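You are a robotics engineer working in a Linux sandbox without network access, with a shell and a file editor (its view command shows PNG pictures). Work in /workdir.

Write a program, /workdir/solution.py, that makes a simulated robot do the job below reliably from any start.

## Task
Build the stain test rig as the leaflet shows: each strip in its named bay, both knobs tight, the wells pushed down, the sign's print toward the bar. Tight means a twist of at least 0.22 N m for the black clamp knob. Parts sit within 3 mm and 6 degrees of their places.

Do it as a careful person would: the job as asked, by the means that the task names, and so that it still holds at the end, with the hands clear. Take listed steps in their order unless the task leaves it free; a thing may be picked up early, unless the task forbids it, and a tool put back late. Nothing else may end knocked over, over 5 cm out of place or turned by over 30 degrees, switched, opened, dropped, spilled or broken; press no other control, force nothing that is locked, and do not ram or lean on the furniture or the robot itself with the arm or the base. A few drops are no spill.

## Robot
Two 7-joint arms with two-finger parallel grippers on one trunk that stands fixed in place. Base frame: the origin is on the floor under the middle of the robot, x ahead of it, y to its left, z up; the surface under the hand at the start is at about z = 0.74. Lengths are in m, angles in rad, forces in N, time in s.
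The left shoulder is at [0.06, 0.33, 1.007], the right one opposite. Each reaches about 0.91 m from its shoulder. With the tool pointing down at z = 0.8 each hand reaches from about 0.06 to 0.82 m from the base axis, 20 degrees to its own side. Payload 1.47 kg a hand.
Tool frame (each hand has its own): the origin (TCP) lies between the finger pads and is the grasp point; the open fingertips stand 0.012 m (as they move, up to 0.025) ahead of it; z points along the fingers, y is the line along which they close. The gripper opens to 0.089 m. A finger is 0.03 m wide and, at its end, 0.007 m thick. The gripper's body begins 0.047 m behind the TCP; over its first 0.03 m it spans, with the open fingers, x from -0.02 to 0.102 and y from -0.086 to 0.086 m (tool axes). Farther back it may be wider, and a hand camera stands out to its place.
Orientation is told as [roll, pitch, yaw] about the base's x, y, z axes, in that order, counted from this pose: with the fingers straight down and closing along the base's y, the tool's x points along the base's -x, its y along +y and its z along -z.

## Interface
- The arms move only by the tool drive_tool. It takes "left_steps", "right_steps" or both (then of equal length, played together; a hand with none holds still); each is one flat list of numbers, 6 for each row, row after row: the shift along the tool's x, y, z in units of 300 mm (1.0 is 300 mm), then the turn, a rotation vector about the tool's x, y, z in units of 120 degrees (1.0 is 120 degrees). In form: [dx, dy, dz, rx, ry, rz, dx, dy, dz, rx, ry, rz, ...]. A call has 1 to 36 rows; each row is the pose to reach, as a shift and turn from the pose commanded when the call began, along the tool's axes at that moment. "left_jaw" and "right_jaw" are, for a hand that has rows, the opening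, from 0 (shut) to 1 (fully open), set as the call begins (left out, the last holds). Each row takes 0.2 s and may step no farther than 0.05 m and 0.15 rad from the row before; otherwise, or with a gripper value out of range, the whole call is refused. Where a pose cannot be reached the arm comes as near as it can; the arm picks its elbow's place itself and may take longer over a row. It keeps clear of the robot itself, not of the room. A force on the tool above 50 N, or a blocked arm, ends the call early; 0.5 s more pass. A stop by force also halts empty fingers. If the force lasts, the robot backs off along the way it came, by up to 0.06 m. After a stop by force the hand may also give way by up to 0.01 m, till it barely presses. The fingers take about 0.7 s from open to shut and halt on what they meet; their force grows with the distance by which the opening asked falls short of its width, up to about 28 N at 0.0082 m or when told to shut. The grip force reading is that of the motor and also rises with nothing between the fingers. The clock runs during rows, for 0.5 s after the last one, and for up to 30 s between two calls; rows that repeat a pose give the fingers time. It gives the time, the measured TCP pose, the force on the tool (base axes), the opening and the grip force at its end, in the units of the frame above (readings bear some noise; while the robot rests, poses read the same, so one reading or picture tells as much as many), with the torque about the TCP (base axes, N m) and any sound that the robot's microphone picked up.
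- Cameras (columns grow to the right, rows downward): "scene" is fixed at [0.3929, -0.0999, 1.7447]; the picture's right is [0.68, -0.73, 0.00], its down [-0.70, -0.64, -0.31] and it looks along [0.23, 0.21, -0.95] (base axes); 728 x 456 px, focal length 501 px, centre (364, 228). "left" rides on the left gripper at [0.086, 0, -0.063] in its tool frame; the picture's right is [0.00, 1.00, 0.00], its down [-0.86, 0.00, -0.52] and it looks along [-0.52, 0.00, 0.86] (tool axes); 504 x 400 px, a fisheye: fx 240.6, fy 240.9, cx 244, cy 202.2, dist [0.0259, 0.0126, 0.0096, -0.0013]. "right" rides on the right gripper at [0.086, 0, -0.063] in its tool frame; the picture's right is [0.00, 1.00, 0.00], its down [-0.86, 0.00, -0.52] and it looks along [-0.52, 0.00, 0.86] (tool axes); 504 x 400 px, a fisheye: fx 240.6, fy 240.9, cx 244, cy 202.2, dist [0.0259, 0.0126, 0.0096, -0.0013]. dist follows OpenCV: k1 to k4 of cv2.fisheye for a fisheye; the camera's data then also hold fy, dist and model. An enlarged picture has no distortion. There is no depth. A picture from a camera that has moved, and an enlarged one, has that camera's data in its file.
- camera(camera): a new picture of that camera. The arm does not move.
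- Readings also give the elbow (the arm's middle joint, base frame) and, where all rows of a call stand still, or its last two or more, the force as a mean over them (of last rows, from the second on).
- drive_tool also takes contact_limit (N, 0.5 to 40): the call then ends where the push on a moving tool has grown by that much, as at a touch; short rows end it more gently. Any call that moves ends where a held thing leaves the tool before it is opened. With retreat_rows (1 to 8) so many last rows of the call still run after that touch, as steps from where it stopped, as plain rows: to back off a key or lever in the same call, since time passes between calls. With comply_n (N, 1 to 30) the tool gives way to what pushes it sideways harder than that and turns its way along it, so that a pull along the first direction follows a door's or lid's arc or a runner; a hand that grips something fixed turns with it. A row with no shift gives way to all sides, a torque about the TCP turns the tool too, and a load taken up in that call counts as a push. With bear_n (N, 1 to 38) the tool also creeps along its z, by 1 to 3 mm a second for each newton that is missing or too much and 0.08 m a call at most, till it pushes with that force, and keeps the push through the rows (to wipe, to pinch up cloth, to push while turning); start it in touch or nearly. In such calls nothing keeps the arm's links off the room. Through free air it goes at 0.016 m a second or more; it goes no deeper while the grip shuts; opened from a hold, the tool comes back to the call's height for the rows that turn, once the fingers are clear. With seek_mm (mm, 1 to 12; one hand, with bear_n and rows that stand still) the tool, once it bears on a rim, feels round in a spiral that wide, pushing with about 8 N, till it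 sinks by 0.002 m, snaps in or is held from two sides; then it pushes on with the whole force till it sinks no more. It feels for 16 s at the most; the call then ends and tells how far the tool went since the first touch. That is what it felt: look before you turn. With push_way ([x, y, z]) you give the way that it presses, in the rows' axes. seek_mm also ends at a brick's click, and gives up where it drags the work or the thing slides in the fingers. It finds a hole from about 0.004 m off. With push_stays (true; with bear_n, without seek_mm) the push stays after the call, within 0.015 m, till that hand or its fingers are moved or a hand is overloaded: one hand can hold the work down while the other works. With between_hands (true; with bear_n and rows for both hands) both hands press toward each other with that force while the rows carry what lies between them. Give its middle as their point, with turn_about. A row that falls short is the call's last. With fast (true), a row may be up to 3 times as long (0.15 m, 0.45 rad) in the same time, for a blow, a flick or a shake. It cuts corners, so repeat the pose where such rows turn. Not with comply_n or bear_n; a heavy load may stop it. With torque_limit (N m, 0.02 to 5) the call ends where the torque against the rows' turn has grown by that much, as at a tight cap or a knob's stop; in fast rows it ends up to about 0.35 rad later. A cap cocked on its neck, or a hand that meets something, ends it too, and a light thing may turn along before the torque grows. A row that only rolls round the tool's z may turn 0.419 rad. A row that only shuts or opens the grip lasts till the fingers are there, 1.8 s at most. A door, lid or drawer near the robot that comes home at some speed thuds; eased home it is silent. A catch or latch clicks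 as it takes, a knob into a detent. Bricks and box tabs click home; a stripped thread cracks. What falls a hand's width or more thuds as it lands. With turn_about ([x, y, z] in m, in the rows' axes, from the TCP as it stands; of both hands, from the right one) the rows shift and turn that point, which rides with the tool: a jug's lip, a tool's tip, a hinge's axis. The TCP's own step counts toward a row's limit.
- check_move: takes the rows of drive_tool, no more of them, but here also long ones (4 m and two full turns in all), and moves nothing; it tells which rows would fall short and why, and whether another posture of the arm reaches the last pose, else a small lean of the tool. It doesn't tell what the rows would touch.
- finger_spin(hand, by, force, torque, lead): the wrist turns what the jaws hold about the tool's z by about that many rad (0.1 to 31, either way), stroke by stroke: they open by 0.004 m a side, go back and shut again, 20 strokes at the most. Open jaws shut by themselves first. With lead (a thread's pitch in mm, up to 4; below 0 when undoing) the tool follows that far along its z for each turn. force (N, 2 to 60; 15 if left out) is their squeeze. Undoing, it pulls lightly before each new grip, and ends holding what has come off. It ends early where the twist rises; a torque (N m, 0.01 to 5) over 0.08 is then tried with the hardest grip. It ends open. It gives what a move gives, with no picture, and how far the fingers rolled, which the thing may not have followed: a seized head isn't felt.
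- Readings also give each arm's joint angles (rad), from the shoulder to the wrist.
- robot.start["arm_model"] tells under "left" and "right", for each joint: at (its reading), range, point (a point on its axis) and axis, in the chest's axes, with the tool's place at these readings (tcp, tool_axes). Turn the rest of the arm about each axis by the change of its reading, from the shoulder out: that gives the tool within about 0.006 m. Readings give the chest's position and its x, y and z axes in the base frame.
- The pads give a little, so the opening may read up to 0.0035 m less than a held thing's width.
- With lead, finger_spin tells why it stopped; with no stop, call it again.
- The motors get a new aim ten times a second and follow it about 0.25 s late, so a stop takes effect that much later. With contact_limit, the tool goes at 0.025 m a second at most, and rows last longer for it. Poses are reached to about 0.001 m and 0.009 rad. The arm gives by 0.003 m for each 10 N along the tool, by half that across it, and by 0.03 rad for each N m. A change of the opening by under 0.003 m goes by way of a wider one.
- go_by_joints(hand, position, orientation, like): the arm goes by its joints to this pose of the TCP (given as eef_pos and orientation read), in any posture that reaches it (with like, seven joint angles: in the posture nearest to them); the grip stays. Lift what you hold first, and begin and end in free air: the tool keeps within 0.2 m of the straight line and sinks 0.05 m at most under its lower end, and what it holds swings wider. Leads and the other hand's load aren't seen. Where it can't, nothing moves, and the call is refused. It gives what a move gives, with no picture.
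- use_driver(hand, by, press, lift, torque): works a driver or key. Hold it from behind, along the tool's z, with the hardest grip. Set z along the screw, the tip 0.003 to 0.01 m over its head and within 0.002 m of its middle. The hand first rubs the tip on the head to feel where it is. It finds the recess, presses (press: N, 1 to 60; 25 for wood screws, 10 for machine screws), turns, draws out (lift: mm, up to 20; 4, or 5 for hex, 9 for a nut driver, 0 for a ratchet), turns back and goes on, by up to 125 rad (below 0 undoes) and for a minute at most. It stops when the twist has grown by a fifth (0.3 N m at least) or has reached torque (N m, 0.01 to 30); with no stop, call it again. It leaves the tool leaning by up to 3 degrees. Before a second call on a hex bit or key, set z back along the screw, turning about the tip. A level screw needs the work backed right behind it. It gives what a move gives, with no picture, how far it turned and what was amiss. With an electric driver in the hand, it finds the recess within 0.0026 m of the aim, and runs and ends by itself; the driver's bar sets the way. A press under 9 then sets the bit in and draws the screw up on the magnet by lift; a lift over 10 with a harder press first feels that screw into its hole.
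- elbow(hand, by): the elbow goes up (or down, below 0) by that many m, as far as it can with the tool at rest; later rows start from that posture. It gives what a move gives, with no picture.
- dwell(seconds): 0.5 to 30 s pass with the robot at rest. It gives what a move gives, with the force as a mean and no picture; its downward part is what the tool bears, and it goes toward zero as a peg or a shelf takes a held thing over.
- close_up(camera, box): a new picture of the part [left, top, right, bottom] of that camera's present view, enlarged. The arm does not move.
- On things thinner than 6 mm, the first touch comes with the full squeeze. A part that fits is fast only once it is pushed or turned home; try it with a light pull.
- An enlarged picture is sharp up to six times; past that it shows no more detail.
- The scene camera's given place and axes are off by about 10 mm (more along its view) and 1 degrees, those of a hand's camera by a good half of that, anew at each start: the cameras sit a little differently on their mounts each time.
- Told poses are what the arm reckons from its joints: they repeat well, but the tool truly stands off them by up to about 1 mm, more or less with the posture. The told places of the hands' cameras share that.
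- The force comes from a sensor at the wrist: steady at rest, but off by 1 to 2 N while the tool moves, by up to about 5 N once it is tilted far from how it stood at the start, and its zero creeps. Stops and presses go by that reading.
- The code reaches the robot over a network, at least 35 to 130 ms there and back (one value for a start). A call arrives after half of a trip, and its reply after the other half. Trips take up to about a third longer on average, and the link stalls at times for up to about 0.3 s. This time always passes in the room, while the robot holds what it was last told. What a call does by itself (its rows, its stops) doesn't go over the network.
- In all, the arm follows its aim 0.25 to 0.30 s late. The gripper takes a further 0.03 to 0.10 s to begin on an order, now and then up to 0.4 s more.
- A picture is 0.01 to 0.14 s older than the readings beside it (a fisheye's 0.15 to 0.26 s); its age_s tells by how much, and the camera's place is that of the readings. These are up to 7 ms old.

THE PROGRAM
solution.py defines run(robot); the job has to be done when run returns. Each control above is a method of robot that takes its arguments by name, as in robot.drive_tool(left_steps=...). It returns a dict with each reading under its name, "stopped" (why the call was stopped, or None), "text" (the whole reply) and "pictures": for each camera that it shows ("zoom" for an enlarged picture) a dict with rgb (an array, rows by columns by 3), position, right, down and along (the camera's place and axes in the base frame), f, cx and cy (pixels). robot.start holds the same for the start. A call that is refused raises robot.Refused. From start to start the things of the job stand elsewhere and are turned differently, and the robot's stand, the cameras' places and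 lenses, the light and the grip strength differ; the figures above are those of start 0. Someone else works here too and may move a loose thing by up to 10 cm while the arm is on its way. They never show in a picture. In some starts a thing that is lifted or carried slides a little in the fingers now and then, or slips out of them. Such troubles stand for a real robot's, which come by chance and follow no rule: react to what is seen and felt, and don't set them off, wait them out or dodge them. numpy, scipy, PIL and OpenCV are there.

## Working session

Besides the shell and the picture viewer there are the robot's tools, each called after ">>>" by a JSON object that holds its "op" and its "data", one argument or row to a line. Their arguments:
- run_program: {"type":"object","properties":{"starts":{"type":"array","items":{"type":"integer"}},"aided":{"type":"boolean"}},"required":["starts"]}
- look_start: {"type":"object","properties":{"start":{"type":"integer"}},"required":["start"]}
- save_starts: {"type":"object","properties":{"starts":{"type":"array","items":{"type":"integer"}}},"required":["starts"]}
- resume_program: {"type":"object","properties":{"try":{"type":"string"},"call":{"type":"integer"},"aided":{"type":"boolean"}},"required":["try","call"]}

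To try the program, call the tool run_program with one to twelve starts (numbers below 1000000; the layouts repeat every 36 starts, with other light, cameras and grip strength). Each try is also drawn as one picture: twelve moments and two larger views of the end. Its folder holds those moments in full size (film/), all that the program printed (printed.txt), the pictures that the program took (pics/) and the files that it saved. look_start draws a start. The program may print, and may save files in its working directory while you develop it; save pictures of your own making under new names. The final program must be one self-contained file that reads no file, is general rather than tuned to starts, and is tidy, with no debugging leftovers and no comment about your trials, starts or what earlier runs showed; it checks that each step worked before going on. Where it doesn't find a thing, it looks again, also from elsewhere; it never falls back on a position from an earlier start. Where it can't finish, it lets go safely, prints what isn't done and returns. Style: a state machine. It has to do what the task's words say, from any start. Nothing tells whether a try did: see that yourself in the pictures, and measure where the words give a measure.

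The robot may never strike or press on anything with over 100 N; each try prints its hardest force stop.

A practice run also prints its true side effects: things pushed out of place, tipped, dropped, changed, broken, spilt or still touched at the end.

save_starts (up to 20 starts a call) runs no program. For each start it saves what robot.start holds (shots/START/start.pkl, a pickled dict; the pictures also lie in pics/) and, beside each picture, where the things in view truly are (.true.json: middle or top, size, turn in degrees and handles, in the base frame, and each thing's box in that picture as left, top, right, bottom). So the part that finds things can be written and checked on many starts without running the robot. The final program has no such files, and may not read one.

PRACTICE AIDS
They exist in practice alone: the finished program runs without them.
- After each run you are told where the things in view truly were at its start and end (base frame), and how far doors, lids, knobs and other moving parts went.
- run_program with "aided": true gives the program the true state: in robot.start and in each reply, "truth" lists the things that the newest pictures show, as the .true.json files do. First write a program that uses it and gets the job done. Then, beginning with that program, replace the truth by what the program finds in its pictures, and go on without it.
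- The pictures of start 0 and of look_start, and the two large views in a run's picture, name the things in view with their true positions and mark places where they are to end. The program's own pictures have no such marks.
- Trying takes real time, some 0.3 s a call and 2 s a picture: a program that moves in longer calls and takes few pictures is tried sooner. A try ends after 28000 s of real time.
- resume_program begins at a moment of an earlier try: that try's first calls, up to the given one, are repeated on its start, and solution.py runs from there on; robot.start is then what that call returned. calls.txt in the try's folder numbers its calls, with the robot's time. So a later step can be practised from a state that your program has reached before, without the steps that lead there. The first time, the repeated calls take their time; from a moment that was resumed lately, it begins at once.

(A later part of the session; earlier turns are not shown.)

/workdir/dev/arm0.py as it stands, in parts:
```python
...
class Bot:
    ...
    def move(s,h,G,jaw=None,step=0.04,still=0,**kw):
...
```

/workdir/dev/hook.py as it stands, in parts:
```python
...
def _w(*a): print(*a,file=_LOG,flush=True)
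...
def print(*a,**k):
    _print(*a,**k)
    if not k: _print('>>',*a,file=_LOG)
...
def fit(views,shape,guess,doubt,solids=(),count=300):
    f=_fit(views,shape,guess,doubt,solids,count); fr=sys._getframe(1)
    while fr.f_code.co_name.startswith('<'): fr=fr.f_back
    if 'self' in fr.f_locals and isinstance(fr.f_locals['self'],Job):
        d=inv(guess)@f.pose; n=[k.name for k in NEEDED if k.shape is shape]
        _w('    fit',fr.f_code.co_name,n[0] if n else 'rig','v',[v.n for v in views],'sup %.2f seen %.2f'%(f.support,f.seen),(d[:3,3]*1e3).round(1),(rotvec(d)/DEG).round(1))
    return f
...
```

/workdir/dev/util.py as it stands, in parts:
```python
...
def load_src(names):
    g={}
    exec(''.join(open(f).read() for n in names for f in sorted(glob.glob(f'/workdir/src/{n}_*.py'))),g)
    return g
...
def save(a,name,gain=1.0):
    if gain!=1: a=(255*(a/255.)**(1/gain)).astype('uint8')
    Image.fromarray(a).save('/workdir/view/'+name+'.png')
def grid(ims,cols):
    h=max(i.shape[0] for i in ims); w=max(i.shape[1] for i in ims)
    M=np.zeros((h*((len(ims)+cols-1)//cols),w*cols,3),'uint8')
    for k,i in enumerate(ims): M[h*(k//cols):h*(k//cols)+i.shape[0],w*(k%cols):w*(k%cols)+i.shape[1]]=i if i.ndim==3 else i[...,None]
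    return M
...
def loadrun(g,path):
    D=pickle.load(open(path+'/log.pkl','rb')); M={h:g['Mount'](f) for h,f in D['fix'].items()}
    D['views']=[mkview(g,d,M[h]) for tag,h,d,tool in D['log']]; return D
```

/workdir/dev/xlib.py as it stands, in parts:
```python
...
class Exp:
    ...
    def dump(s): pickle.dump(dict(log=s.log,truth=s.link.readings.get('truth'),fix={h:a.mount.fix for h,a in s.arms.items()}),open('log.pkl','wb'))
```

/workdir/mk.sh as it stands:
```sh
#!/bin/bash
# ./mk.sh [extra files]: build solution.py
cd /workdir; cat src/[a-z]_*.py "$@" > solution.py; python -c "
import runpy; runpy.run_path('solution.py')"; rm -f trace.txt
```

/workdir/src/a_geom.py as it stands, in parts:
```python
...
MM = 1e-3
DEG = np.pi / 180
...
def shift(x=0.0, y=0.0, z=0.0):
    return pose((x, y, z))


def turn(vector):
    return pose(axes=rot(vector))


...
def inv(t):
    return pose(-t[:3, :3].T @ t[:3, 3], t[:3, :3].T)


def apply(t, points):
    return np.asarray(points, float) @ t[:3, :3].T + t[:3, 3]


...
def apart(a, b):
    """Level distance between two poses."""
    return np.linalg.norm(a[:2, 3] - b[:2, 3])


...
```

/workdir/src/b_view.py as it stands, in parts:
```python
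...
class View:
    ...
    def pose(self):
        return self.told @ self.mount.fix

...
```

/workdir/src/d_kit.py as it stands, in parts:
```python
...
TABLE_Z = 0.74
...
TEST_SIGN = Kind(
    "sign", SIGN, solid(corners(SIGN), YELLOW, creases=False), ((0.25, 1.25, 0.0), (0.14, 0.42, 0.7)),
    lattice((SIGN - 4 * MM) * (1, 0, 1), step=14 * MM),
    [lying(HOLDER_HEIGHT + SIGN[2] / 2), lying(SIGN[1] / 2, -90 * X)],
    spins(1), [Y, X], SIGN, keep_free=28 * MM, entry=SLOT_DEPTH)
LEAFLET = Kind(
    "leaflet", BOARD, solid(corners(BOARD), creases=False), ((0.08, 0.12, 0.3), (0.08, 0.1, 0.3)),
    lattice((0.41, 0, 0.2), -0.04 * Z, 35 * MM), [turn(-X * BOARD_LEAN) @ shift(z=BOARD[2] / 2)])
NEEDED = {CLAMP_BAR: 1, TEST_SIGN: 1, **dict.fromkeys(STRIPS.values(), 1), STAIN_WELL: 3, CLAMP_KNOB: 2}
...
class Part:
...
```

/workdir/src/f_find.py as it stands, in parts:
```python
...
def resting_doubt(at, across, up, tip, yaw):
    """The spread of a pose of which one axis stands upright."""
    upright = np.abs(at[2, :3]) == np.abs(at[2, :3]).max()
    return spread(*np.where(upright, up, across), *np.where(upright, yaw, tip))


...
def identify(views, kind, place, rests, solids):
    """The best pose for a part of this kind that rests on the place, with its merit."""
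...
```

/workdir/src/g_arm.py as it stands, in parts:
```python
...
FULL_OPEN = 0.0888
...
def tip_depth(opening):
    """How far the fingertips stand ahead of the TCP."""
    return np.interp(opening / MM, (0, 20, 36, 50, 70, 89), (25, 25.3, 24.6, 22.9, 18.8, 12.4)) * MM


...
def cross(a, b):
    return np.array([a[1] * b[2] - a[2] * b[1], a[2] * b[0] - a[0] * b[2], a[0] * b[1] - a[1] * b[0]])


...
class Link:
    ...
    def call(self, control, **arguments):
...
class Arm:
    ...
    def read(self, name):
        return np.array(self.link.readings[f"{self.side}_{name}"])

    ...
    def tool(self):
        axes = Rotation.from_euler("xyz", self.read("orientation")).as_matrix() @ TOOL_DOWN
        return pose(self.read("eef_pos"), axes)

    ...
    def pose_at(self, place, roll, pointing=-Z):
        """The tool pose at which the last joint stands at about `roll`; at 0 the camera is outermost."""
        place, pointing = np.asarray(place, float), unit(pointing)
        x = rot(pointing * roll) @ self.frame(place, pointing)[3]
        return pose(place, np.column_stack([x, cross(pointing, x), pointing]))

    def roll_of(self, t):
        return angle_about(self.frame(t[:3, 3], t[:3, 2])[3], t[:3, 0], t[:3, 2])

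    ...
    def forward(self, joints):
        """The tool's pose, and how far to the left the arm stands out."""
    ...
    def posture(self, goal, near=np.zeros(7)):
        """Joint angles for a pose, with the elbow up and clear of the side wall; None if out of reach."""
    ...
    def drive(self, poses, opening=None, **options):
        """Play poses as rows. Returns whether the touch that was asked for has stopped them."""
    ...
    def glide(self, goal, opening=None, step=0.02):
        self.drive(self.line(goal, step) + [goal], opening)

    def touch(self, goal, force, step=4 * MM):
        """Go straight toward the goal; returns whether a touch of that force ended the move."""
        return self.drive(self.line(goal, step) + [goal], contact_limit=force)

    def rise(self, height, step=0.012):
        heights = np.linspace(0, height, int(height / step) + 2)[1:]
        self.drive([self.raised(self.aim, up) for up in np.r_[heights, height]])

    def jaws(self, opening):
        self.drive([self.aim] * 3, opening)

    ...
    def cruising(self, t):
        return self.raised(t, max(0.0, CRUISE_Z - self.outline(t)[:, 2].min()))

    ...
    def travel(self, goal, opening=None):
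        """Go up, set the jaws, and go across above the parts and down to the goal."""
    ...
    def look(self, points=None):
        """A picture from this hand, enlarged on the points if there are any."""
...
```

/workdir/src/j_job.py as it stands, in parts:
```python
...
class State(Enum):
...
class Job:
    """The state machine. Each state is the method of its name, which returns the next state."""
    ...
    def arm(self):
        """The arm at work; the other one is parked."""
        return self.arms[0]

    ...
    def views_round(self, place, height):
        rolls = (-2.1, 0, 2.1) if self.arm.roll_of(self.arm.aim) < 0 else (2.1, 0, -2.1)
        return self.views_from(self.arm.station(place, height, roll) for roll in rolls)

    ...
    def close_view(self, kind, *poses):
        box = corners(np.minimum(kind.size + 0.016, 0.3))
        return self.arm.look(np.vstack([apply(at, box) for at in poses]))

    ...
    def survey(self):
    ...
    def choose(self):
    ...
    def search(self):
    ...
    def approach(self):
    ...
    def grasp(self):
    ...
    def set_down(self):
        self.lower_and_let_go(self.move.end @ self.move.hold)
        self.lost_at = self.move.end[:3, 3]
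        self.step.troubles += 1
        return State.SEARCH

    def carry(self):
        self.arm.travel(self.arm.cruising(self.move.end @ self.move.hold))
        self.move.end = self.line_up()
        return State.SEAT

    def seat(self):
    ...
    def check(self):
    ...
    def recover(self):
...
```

View /workdir/view/a1.png

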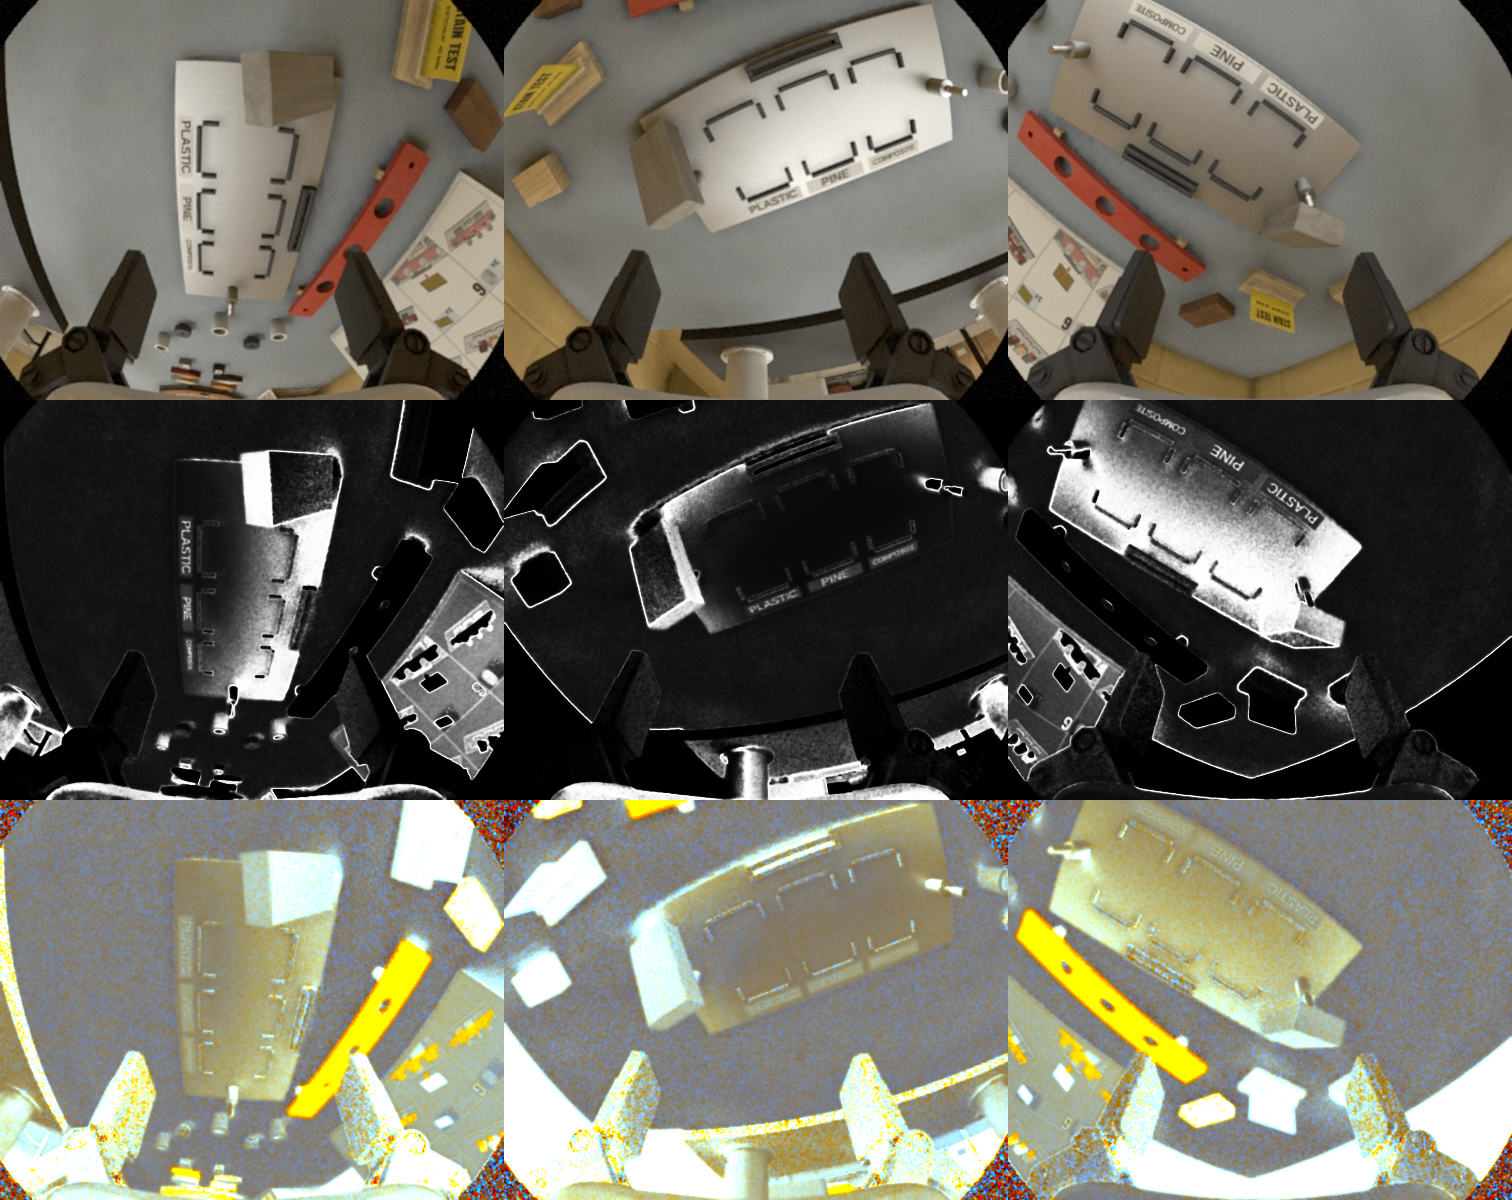

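```bash
cd /workdir && cat dev/xlib.py | head -30; ls runs/011_start3/pics | wc -l; cat > dev/v2.py <<'E'
from util import *
g=load_src('abcdef'); D=loadrun(g,'runs/011_start3'); V=D['views']
ims=[]
for n in (97,102,104,105,106,52):
    im=(255*(V[n].rgb/255.)**(1/1.4)).astype('uint8'); s=min(504/im.shape[1],400/im.shape[0]); ims.append(cv2.resize(im,None,fx=s,fy=s,interpolation=cv2.INTER_AREA))
save(grid(ims,3),'a1')
E
python dev/v2.py
```

```text
import pickle,time
np.set_printoptions(precision=4,suppress=True,linewidth=200)
class Room:
    wall_y=0.52
    def tall_points(s): return None
    def gap(s,*a): return 1
class Exp:
    def __init__(s,robot,start=None):
        s.link=Link(robot); s.room=Room(); s.log=[]
        if start is not None:
            s0=pickle.load(open(f'/workdir/shots/{start}/start.pkl','rb')); now=dict(s.link.readings); s.link.readings=dict(s0)
        s.arms={h:Arm(s.link,h,s.room) for h in('left','right')}
        if start is not None:
            s.link.readings.update(now); s.link.call('dwell',seconds=0.5)
            for a in s.arms.values(): a.aim=a.tool
    def snap(s,a,tag,pts=None):
        v=a.look(pts); s.log.append((tag,a.side,dict(v.__dict__,mount=None),a.tool)); return v
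    def true(s,n): return [level(*t['centre'],t['yaw']*DEG) for t in s.link.readings['truth'] if n in t['name']]
    def tr(s,n): print('   true',[(t['centre'],t['yaw'],t['tilt']) for t in s.link.readings['truth'] if n in t['name']])
    def show(s,a,tag):
        ex=[l for l in s.link.readings['text'].split('\n') if not l.startswith(('left','right','chest','clock','stopped in','taken')) and 'times;' not in l]
        print(tag,'t',s.link.readings['clock'],a.tool[:3,3],'e',((a.tool-a.aim)[:3,3]*1e3).round(1),'F',a.read('wrist_force'),'M',a.read('wrist_torque'),'w',a.opening,a.read('grip_force'),*ex)
    def park(s,a): a.travel(a.pose_at([0.33,0.30,1.02] if a.side=='left' else [0.30,-0.5,1.02],1.2 if a.side=='left' else -1.2))
    def calib(s,a,rig):
        vs=[]
        for roll in (-2.1,0,2.1):
            a.travel(a.pose_at(rig[:3,3]+Z*0.14,roll)); vs.append(s.snap(a,'calib'))
        a.travel(a.pose_at(rig[:3,3]+Z*0.14-0.12*unit((rig[:3,3]-a.shoulder)*(1,1,0)),2.1)); vs.append(s.snap(a,'calib'))
        f=fit_mount(vs,rig); print(a.side,f.support,f.pose[:3,3],yaw_of(f.pose)/DEG); return f.pose
    def grasp(s,a,T,size,axis,low,target,sym):
220
```

View /workdir/view/a1.png

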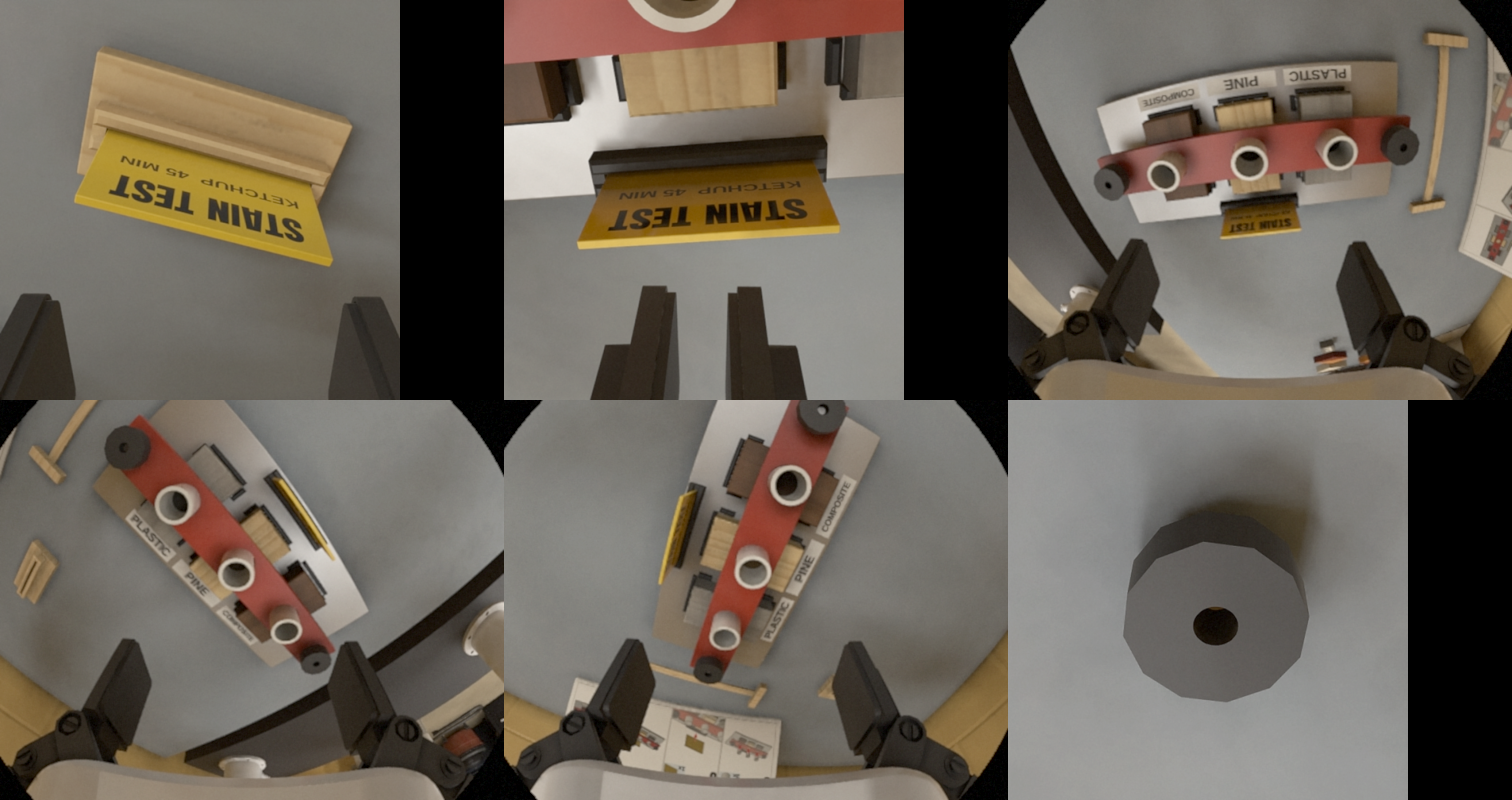

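```bash
cd /workdir && cat > dev/rlib.py <<'E'

# ---- dev: restore a Job from a logged run
def restore(robot,path,call):
    D=pickle.load(open('/workdir/runs/'+path+'/log.pkl','rb'))
    class R:
        def __getattr__(s,k): return getattr(robot,k)
    r=R(); r.start=D['start']; j=Job(r); _J[:]=[j]
    link=j.arm.link; link.call('dwell',seconds=0.5)
    for a in j.arms: a.aim=a.tool; a.mount.fix=D['fix'][a.side]; a.mount.calibrated=True
    S=[s for s in D['states'] if s[1]<=call]; d=S[-1][3]; room=j.room
    room.rig=d['rig']; room.wall_y=d['wall']; room.leaflet=Part(LEAFLET,d['leaflet'])
    K={k.name:k for k in NEEDED}; room.parts=[Part(K[n],p,b) for n,p,b in d['parts']]
    m=[s[3]['maps'] for s in S if s[3]['maps'] is not None][-1]
    room.table,room.bare,room.clutter=np.unpackbits(m)[:3*room.bare.size].reshape(3,*room.bare.shape).astype(bool)
    j.arms.sort(key=lambda a:a.side!=d['side'])
    for st in j.steps:
        for p in room.parts:
            if p.built_in and p.kind is st.kind and apart(p.pose,room.rig@st.place)<.01: st.part=p
    j.step=[s for s in j.steps+j.steps[-1:] if s.part is None or s is j.steps[-1]][0]
    return j
def show(a,tag):
    R=a.link.readings
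    ex=[l for l in R['text'].split('\n') if not l.startswith(('left','right','chest','clock','taken')) and 'times;' not in l]
    print(tag,'t',R['clock'],a.tool[:3,3],'yaw %.3f'%a.read('orientation')[2],'F',a.read('wrist_force'),'M',a.read('wrist_torque'),'w',a.opening,a.read('grip_force'),*[e[:60] for e in ex])
def tr(a,n): print('   true',[(t['centre'],t['yaw'],t.get('tilt')) for t in a.link.readings['truth'] if n in t['name']])
E
cat > dev/x8.py <<'E'
def run(robot):
    j=restore(robot,'011_start1',166); a=j.arm
    print([k for k in a.link.readings if not k.startswith(('left','right'))])
    show(a,'open')
    a.glide(a.pose_at(a.aim[:3,3],0.0)) if abs(a.roll_of(a.aim))>2 else None
    a.jaws(0); show(a,'shut')
    for k in range(12):
        t=a.aim@turn(Z*0.04); a.drive([t]*4); show(a,'roll%d'%k)
        if abs(a.read('wrist_torque')[2])>0.5: break
    for k in range(2): a.link.call('dwell',seconds=1); show(a,'dwell')
    a.jaws(.05); show(a,'open'); a.jaws(0); show(a,'shut')
    for k in range(10):
        t=a.aim@turn(-Z*0.02); a.drive([t]*4); show(a,'undo%d'%k)
    for lim in (.3,.3,.4):
        a.jaws(.05); a.jaws(0); show(a,'shut')
        try: a.drive([a.aim@turn(Z*0.02*k) for k in range(1,31)],torque_limit=lim)
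        except Trouble as e: print(e)
        show(a,'limit'); a.link.call('dwell',seconds=1); show(a,'dwell')
    a.jaws(.05); a.rise(.05)
E
./mk.sh dev/hook.py dev/rlib.py dev/x8.py
```

```text
(no output)
```

>>> {"op": "resume_program", "data": {
  "try": "011_start1",
  "call": 166,
  "aided": true
}}

```text
start 1: the program ran to its end; ended at 463 s after 42 calls; force stops 0; side effects: none; picture: runs/012_start1/film.png
truly, at the start (base frame, m): test rig base middle [0.604, 0.043, 0.773], turned -90.0 degrees; plastic test strip middle [0.415, 0.022, 0.752], turned -162.0 degrees; pine test strip middle [0.474, 0.465, 0.752], turned -80.0 degrees; composite test strip middle [0.624, 0.318, 0.752], turned -37.0 degrees; red clamp bar middle [0.731, 0.059, 0.757], turned -90.0 degrees; white stain well middle [0.621, -0.297, 0.758], turned -7.0 degrees; white stain well middle [0.671, -0.344, 0.758], turned 10.0 degrees; white stain well middle [0.559, -0.2, 0.758], turned 130.0 degrees; yellow test sign middle [0.771, 0.306, 0.782], turned -93.0 degrees; black clamp knob middle [0.342, -0.126, 0.751], turned -51.0 degrees; black clamp knob middle [0.438, -0.083, 0.751], turned -60.0 degrees; east letter tile middle [0.543, -0.43, 0.75], turned -170.0 degrees; pine bar rest middle [0.731, 0.059, 0.746], turned -90.0 degrees; south letter tile middle [0.633, -0.43, 0.75], turned 5.0 degrees
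truly, at the end (base frame, m): test rig base middle [0.604, 0.043, 0.773], turned -90.0 degrees; plastic test strip middle [0.598, 0.119, 0.767], turned -90.0 degrees; pine test strip middle [0.598, 0.043, 0.767], turned -90.0 degrees; composite test strip middle [0.598, -0.033, 0.767], turned -90.0 degrees; red clamp bar middle [0.599, 0.043, 0.785], turned -90.0 degrees; white stain well middle [0.621, -0.297, 0.758], turned -7.0 degrees; white stain well middle [0.671, -0.344, 0.758], turned 10.0 degrees; white stain well middle [0.559, -0.2, 0.758], turned 130.0 degrees; yellow test sign middle [0.771, 0.306, 0.782], turned -93.0 degrees; black clamp knob middle [0.342, -0.126, 0.751], turned -51.0 degrees; black clamp knob middle [0.598, 0.183, 0.801], turned -78.0 degrees; pine bar rest middle [0.731, 0.059, 0.746], turned -90.0 degrees; pine card stand middle [0.77, 0.306, 0.752], turned -93.0 degrees; leaflet middle [0.897, 0.009, 0.873], turned -91.0 degrees; east letter tile middle [0.543, -0.43, 0.75], turned -170.0 degrees; orange compass point middle [0.55, -0.51, 0.75], turned 86.0 degrees
560 F [0.8 0.1 0. ] M [-0.07  0.1   0.01] w 0.0352 24.2
undo0 t 425.4 [0.5978 0.1831 0.8243] yaw 2.576 F [ 1.1 -1.1  0.1] M [ 0.25 -0.05 -0.45] w 0.0352 24.0
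undo1 t 426.8 [0.5978 0.1831 0.8243] yaw 2.595 F [ 0.  -1.4  0.2] M [ 0.32 -0.02 -0.43] w 0.0352 24.4
undo2 t 428.3 [0.5977 0.1832 0.8243] yaw 2.614 F [-0.4 -1.   0.7] M [ 0.37 -0.04 -0.32] w 0.0352 23.8
undo3 t 430.5 [0.5976 0.1833 0.8243] yaw 2.641 F [ 0.1 -1.3 -0.2] M [ 0.35 -0.01 -0.29] w 0.0356 23.7
undo4 t 432.0 [0.5979 0.1831 0.8244] yaw 2.661 F [-2.2  0.1  0.2] M [ 0.06  0.12 -0.39] w 0.0356 23.8
undo5 t 433.4 [0.5978 0.1831 0.8244] yaw 2.676 F [-0.5 -0.4  0. ] M [ 0.26  0.   -0.32] w 0.0356 23.9
undo6 t 434.9 [0.5979 0.183  0.8245] yaw 2.698 F [ 1.  -0.5  0. ] M [ 0.06  0.01 -0.09] w 0.0356 24.1
undo7 t 436.4 [0.5978 0.183  0.8246] yaw 2.721 F [-0.1  0.   0.4] M [-0.08  0.08 -0.15] w 0.0356 23.8
undo8 t 437.8 [0.5978 0.183  0.8247] yaw 2.743 F [ 0.4 -1.1  0.4] M [ 0.3  -0.05 -0.25] w 0.0356 24.1
undo9 t 439.2 [0.5978 0.183  0.8247] yaw 2.756 F [-0.5 -1.2  0.1] M [ 0.15  0.01 -0.38] w 0.036 23.6
shut t 443.0 [0.5977 0.1831 0.8245] yaw 2.766 F [-0.6 -0.4  1.6] M [0.18 0.02 0.11] w 0.036 23.7
stopped in row 11 (left hand): the torque grew by the amount asked; the commanded pose is now the measured one
limit t 446.6 [0.5979 0.1831 0.8245] yaw 2.582 F [ 0.2 -0.1  0.1] M [-0.14  0.06 -0.24] w 0.0348 21.8 stopped in row 11 (left hand): the torque grew by the amount
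dwell t 448.2 [0.5979 0.1831 0.8245] yaw 2.585 F [ 0.2 -1.   0.2] M [ 0.36 -0.05 -0.08] w 0.0348 22.0
shut t 451.3 [0.5979 0.1831 0.8245] yaw 2.585 F [-0.2 -0.3  0.7] M [-0.17  0.1  -0.02] w 0.0348 24.0
stopped in row 3 (left hand): the torque grew by the amount asked; the commanded pose is now the measured one
limit t 452.4 [0.5979 0.1831 0.8245] yaw 2.566 F [ 0.5 -0.3  0.2] M [-0.03  0.08 -0.29] w 0.0348 23.9 stopped in row 3 (left hand): the torque grew by the amount 
dwell t 454.0 [0.5978 0.1831 0.8245] yaw 2.573 F [ 0.4 -0.4  0.2] M [-0.03  0.04  0.02] w 0.0348 24.1
shut t 456.9 [0.5978 0.1831 0.8245] yaw 2.582 F [ 0.2 -1.4  0.2] M [ 0.42 -0.1   0.01] w 0.0348 24.2
stopped in row 4 (left hand): the torque grew by the amount asked; the commanded pose is now the measured one
limit t 458.6 [0.5978 0.1832 0.8245] yaw 2.527 F [ 0.7 -0.4  0.3] M [-0.05  0.08  0.04] w 0.0352 24.3 stopped in row 4 (left hand): the torque grew by the amount 
dwell t 460.1 [0.5978 0.1832 0.8245] yaw 2.529 F [ 0.4 -1.1  0.1] M [ 0.24 -0.03 -0.1 ] w 0.0352 24.0
```

```bash
cd /workdir; head -19 runs/012_start1/printed.txt | cut -c1-220
```

```text
['stopped', 'text', 'clock', 'chest position', 'chest axes', 'pictures', 'arm_model', 'truth']
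open t 398.8 [0.5978 0.183  0.8248] yaw 3.047 F [-0.1 -0.9 -0.2] M [ 0.15 -0.01 -0.03] w 0.052 0.0
shut t 400.5 [0.5978 0.183  0.8248] yaw 3.047 F [-0.1 -1.1 -0.1] M [ 0.36 -0.07  0.08] w 0.0348 24.1
roll0 t 401.9 [0.598  0.1829 0.8248] yaw 3.014 F [ 1.7 -1.8  0.2] M [ 0.02 -0.02  0.15] w 0.0352 23.8
roll1 t 403.4 [0.598  0.1829 0.8247] yaw 2.978 F [ 0.  -1.5 -0.1] M [ 0.15 -0.09  0.13] w 0.0352 24.4
roll2 t 404.8 [0.5979 0.183  0.8247] yaw 2.938 F [-0.7 -0.4  1.9] M [-0.09  0.11  0.18] w 0.0356 23.5
roll3 t 406.3 [0.5979 0.183  0.8246] yaw 2.894 F [ 0.3 -0.3 -0.1] M [ 0.04 -0.01  0.35] w 0.0356 23.5
roll4 t 407.7 [0.5979 0.183  0.8246] yaw 2.854 F [-0.3 -1.6  0. ] M [0.18 0.02 0.1 ] w 0.036 23.8
roll5 t 409.2 [0.5979 0.183  0.8245] yaw 2.814 F [-0.3 -0.7 -0.1] M [-0.02  0.04  0.1 ] w 0.036 24.7
roll6 t 410.6 [0.5979 0.183  0.8245] yaw 2.771 F [ 0.  -0.6  0.2] M [-0.09 -0.01  0.08] w 0.036 24.0
roll7 t 412.1 [0.5979 0.183  0.8245] yaw 2.726 F [-0.4 -0.1  2. ] M [-0.11  0.09  0.01] w 0.036 23.8
roll8 t 413.5 [0.5979 0.183  0.8244] yaw 2.691 F [-0.1 -0.9  0.6] M [ 0.27 -0.07  0.17] w 0.036 24.3
roll9 t 415.0 [0.5979 0.183  0.8244] yaw 2.650 F [-0.1 -1.   0.5] M [-0.02  0.06  0.09] w 0.0356 23.9
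roll10 t 416.4 [0.5978 0.1831 0.8244] yaw 2.611 F [-0.5 -1.2  1.5] M [ 0.33  0.01 -0.04] w 0.0356 24.0
roll11 t 417.9 [0.5978 0.1831 0.8244] yaw 2.569 F [-0.1  0.   0.1] M [-0.06  0.06 -0.01] w 0.0352 23.7
dwell t 419.4 [0.5978 0.1831 0.8244] yaw 2.564 F [-0.5 -0.7  0.2] M [ 0.09 -0.01 -0.26] w 0.0352 23.2
dwell t 421.0 [0.5978 0.1831 0.8244] yaw 2.562 F [0.3 0.  0. ] M [-0.09  0.1  -0.1 ] w 0.0352 23.9
open t 422.5 [0.5978 0.1831 0.8243] yaw 2.562 F [ 0.1 -0.9  0.1] M [ 0.16  0.02 -0.03] w 0.0504 0.0
shut t 423.9 [0.5978 0.1831 0.8244] yaw 2.560 F [0.8 0.1 0. ] M [-0.07  0.1   0.01] w 0.0352 24.2
```

```bash
cd /workdir && cat > dev/x8.py <<'E'
def run(robot):
    j=restore(robot,'011_start1',166); a=j.arm
    def yaw():
        a.link.call('camera',camera='left')
        return [(t['yaw'],t['centre'][2]) for t in a.link.readings['truth'] if 'knob' in t['name'] and t['centre'][2]>.79]
    def spin(by,**k):
        r=a.link.call('finger_spin',hand='left',by=by,lead=1.25*np.sign(by),**k); a.aim=a.tool
        _w(by,k,'t',r['clock'],r.get('fingers rolled'),str(r['stopped'])[:70],r.get('heard'),'z %.4f'%a.tool[2,3],'hand %.0f'%(a.read('orientation')[2]/DEG),yaw())
    _w(yaw())
    for rep in range(2):
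        spin(-2.0,force=60,torque=1.0); a.jaws(.05)
        spin(-1.0,force=60); a.jaws(.05)
        for T in (.05,.1,.15,.22,.3,.4,.5,.7): spin(4.0 if T<.07 else 1.5,torque=T)
    for T in (.7,1.0,1.5): spin(1.5,torque=T,force=60)
    a.jaws(.05); a.rise(.05)
E
./mk.sh dev/hook.py dev/rlib.py dev/x8.py
```

```text
(no output)
```

>>> {"op": "resume_program", "data": {
  "try": "011_start1",
  "call": 166,
  "aided": true
}}

```text
start 1: the program ran to its end; ended at 708 s after 54 calls; force stops 0; side effects: none; picture: runs/013_start1/film.png
truly, at the start (base frame, m): test rig base middle [0.604, 0.043, 0.773], turned -90.0 degrees; plastic test strip middle [0.415, 0.022, 0.752], turned -162.0 degrees; pine test strip middle [0.474, 0.465, 0.752], turned -80.0 degrees; composite test strip middle [0.624, 0.318, 0.752], turned -37.0 degrees; red clamp bar middle [0.731, 0.059, 0.757], turned -90.0 degrees; white stain well middle [0.621, -0.297, 0.758], turned -7.0 degrees; white stain well middle [0.671, -0.344, 0.758], turned 10.0 degrees; white stain well middle [0.559, -0.2, 0.758], turned 130.0 degrees; yellow test sign middle [0.771, 0.306, 0.782], turned -93.0 degrees; black clamp knob middle [0.342, -0.126, 0.751], turned -51.0 degrees; black clamp knob middle [0.438, -0.083, 0.751], turned -60.0 degrees; east letter tile middle [0.543, -0.43, 0.75], turned -170.0 degrees; pine bar rest middle [0.731, 0.059, 0.746], turned -90.0 degrees; south letter tile middle [0.633, -0.43, 0.75], turned 5.0 degrees
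truly, at the end (base frame, m): test rig base middle [0.603, 0.044, 0.773], turned -89.0 degrees; plastic test strip middle [0.596, 0.12, 0.767], turned -90.0 degrees; pine test strip middle [0.597, 0.044, 0.767], turned -89.0 degrees; composite test strip middle [0.598, -0.032, 0.767], turned -89.0 degrees; red clamp bar middle [0.598, 0.045, 0.785], turned -90.0 degrees; white stain well middle [0.621, -0.297, 0.758], turned -7.0 degrees; white stain well middle [0.671, -0.344, 0.758], turned 10.0 degrees; white stain well middle [0.559, -0.2, 0.758], turned 130.0 degrees; yellow test sign middle [0.771, 0.306, 0.782], turned -93.0 degrees; black clamp knob middle [0.342, -0.126, 0.751], turned -51.0 degrees; black clamp knob middle [0.596, 0.184, 0.801], turned -80.0 degrees; pine bar rest middle [0.731, 0.059, 0.746], turned -90.0 degrees; pine card stand middle [0.77, 0.306, 0.752], turned -93.0 degrees; leaflet middle [0.897, 0.009, 0.873], turned -91.0 degrees; east letter tile middle [0.543, -0.43, 0.75], turned -170.0 degrees; orange compass point middle [0.55, -0.51, 0.75], turned 86.0 degrees
```

```bash
cd /workdir; grep -v "^    call" runs/013_start1/trace.txt | cut -c1-220
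```

```text
[(-80.0, 0.801)]
-2.0 {'force': 60, 'torque': 1.0} t 409.8 -2.007 None None z 0.8251 hand -71 [(33.0, 0.801)]
-1.0 {'force': 60} t 417.6 -0.995 None None z 0.8252 hand -14 [(90.0, 0.801)]
4.0 {'torque': 0.05} t 437.2 2.304 the twist at the wrist rose to the torque asked for None z 0.8248 hand -93 [(-49.0, 0.801)]
1.5 {'torque': 0.1} t 449.7 0.017 the twist at the wrist rose to the torque asked for None z 0.8248 hand -94 [(-52.0, 0.801)]
1.5 {'torque': 0.15} t 462.1 0.017 the twist at the wrist rose to the torque asked for None z 0.8249 hand -97 [(-54.0, 0.801)]
1.5 {'torque': 0.22} t 474.5 0.017 the twist at the wrist rose to the torque asked for None z 0.8253 hand -106 [(-63.0, 0.801)]
1.5 {'torque': 0.3} t 486.9 0.017 the twist at the wrist rose to the torque asked for None z 0.8253 hand -112 [(-68.0, 0.801)]
1.5 {'torque': 0.4} t 499.2 0.0 the twist at the wrist rose to the torque asked for None z 0.8252 hand -118 [(-74.0, 0.801)]
1.5 {'torque': 0.5} t 516.0 1.501 None None z 0.8251 hand 152 [(-78.0, 0.801)]
1.5 {'torque': 0.7} t 524.7 1.501 None None z 0.8251 hand 66 [(-80.0, 0.801)]
-2.0 {'force': 60, 'torque': 1.0} t 536.0 -2.007 None None z 0.8257 hand -180 [(-48.0, 0.801)]
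-1.0 {'force': 60} t 543.9 -0.995 None None z 0.8265 hand -122 [(10.0, 0.801)]
4.0 {'torque': 0.05} t 559.3 0.332 the twist at the wrist rose to the torque asked for None z 0.8265 hand -141 [(-9.0, 0.801)]
1.5 {'torque': 0.1} t 573.4 0.646 the twist at the wrist rose to the torque asked for None z 0.8263 hand -146 [(-49.0, 0.801)]
1.5 {'torque': 0.15} t 585.8 0.017 the twist at the wrist rose to the torque asked for None z 0.8265 hand -152 [(-51.0, 0.801)]
1.5 {'torque': 0.22} t 598.6 0.175 the twist at the wrist rose to the torque asked for None z 0.8266 hand -165 [(-62.0, 0.801)]
1.5 {'torque': 0.3} t 611.0 0.017 the twist at the wrist rose to the torque asked for None z 0.8271 hand -174 [(-70.0, 0.801)]
1.5 {'torque': 0.4} t 623.4 0.017 the twist at the wrist rose to the torque asked for None z 0.8272 hand 179 [(-76.0, 0.801)]
1.5 {'torque': 0.5} t 640.1 1.501 None None z 0.8270 hand 91 [(-77.0, 0.801)]
1.5 {'torque': 0.7} t 648.8 1.501 None None z 0.8273 hand 6 [(-78.0, 0.801)]
1.5 {'torque': 0.7, 'force': 60} t 665.1 1.501 None None z 0.8279 hand -20 [(-78.0, 0.801)]
1.5 {'torque': 1.0, 'force': 60} t 689.5 1.501 None None z 0.8296 hand 14 [(-79.0, 0.801)]
1.5 {'torque': 1.5, 'force': 60} t 704.6 1.501 None None z 0.8295 hand -12 [(-80.0, 0.801)]
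```

```bash
cd /workdir
cat > dev/x9.py <<'E'
def run(robot):
    j=Job(robot); room=j.room; drops=[]
    seed=int(abs(robot.start['left_eef_pos'][0])*1e4); dice=np.random.default_rng(seed)
    def truth(): return [dict(t) for t in j.arm.link.readings['truth']]
    def shoot(kind,how):
        a=j.arm; place=np.r_[a.tool[:2,3]+dice.normal(0,.025,2),TABLE_Z]; a.load=None; a.jaws(FULL_OPEN)
        if j.part in room.parts: room.parts.remove(j.part)
        vs=j.views_round(place,.17); T=truth()
        drops.append(dict(kind=kind.name,views=[v.n for v in vs],place=place,truth=T,rig=room.rig,parts=[(p.kind.name,p.pose,p.built_in) for p in room.parts]))
        key=kind.name.split()[0] if 'strip' in kind.name else kind.name
        c=[t for t in T if key in t['name'] and 'rest' not in t['name'] and 'stand' not in t['name']]
        c=sorted(c,key=lambda t:np.linalg.norm(np.array(t['centre'])-place))[:1]
        _w('DROP',kind.name,how,[(apply(inv(room.rig),t['centre']).round(3),t['tilt'],round(float(np.linalg.norm(t['centre'][:2]-place[:2])),3)) for t in c]); return c
    try:
        j.survey()
        build=[0,2,3,4,4,4][seed%6]; _w('build',build)
        for n,step in enumerate(j.steps):
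            c=None
            try:
                st=j.choose()
                if j.relaying and n<build:
                    j.approach(); j.grasp(); j.set_down(); j.search(); j.choose()
                try: j.approach(); j.grasp()
                except Trouble as e:
                    if j.arm.load is not None and 'left the tool' in str(e): raise
                    j.recover(); j.search(); j.choose(); j.approach(); j.grasp()
                if n<build:
                    st=j.carry()
                    while st is State.SEAT: st=j.seat()
                    j.check(); continue
                a=j.arm; end=a.cruising(j.move.end@j.move.hold); s=dice.uniform(.55,1.05) if step.kind is not TEST_SIGN else dice.uniform(.25,.9)
                a.travel(a.cruising(a.aim))
                q0=a.read('joint angles'); q1=a.posture(end,q0); t=a.forward(q0+(q1-q0)*min(s,1))[0]
                a.travel(a.cruising(shift(z=-.03)@t)); a.jaws(FULL_OPEN); c=shoot(step.kind,'let go')
            except Trouble as e:
                _w('trouble',e)
                try: c=shoot(step.kind,'trouble')
                except Trouble as e: _w('trouble2',e)
            step.part=True
        if c and abs(c[0]['tilt']-90)<3 and c[0]['centre'][2]<.745:
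            a=j.arm; a.travel(a.pose_at(np.array(c[0]['centre'])+Z*.09,0)); v=j.close_view(TEST_SIGN,pose(c[0]['centre'])@turn(X*1.57)); _w('flat sign view',v.n,c)
            vs=[a.look()]; m,at=identify(vs,TEST_SIGN,np.r_[c[0]['centre'][:2],TABLE_Z],[TEST_SIGN.rests[1]],[])
            at=fit([v],TEST_SIGN.shape,at,resting_doubt(at,2,.3,.2,2)).pose
            tools=[pose(np.r_[at[:2,3],TABLE_Z+tip_depth(.08)+1.5*MM],np.column_stack([cross(s*at[:3,0],-Z),s*at[:3,0],-Z])) for s in (1,-1)]
            tool=min(tools,key=lambda t:abs(a.roll_of(t))); u,_,vt=np.linalg.svd(tool[:3,:3]); tool[:3,:3]=u@vt
            a.travel(shift(z=.03)@tool); a.touch(tool,4); a.jaws(0); show(a,'edge grip'); a.rise(.03); show(a,'lifted'); a.look(); tr(a,'sign'); a.touch(tool,4); a.jaws(FULL_OPEN); a.rise(.08)
    except Trouble as e: _w('END',e)
    finally: pickle.dump(dict(log=_VIEWS,states=_STATES,start={k:v for k,v in robot.start.items()},truth=None,drops=drops,fix={a.side:a.mount.fix for a in j.arms}),open('log.pkl','wb'))
E
./mk.sh dev/hook.py dev/rlib.py dev/x9.py
```

```text
(no output)
```

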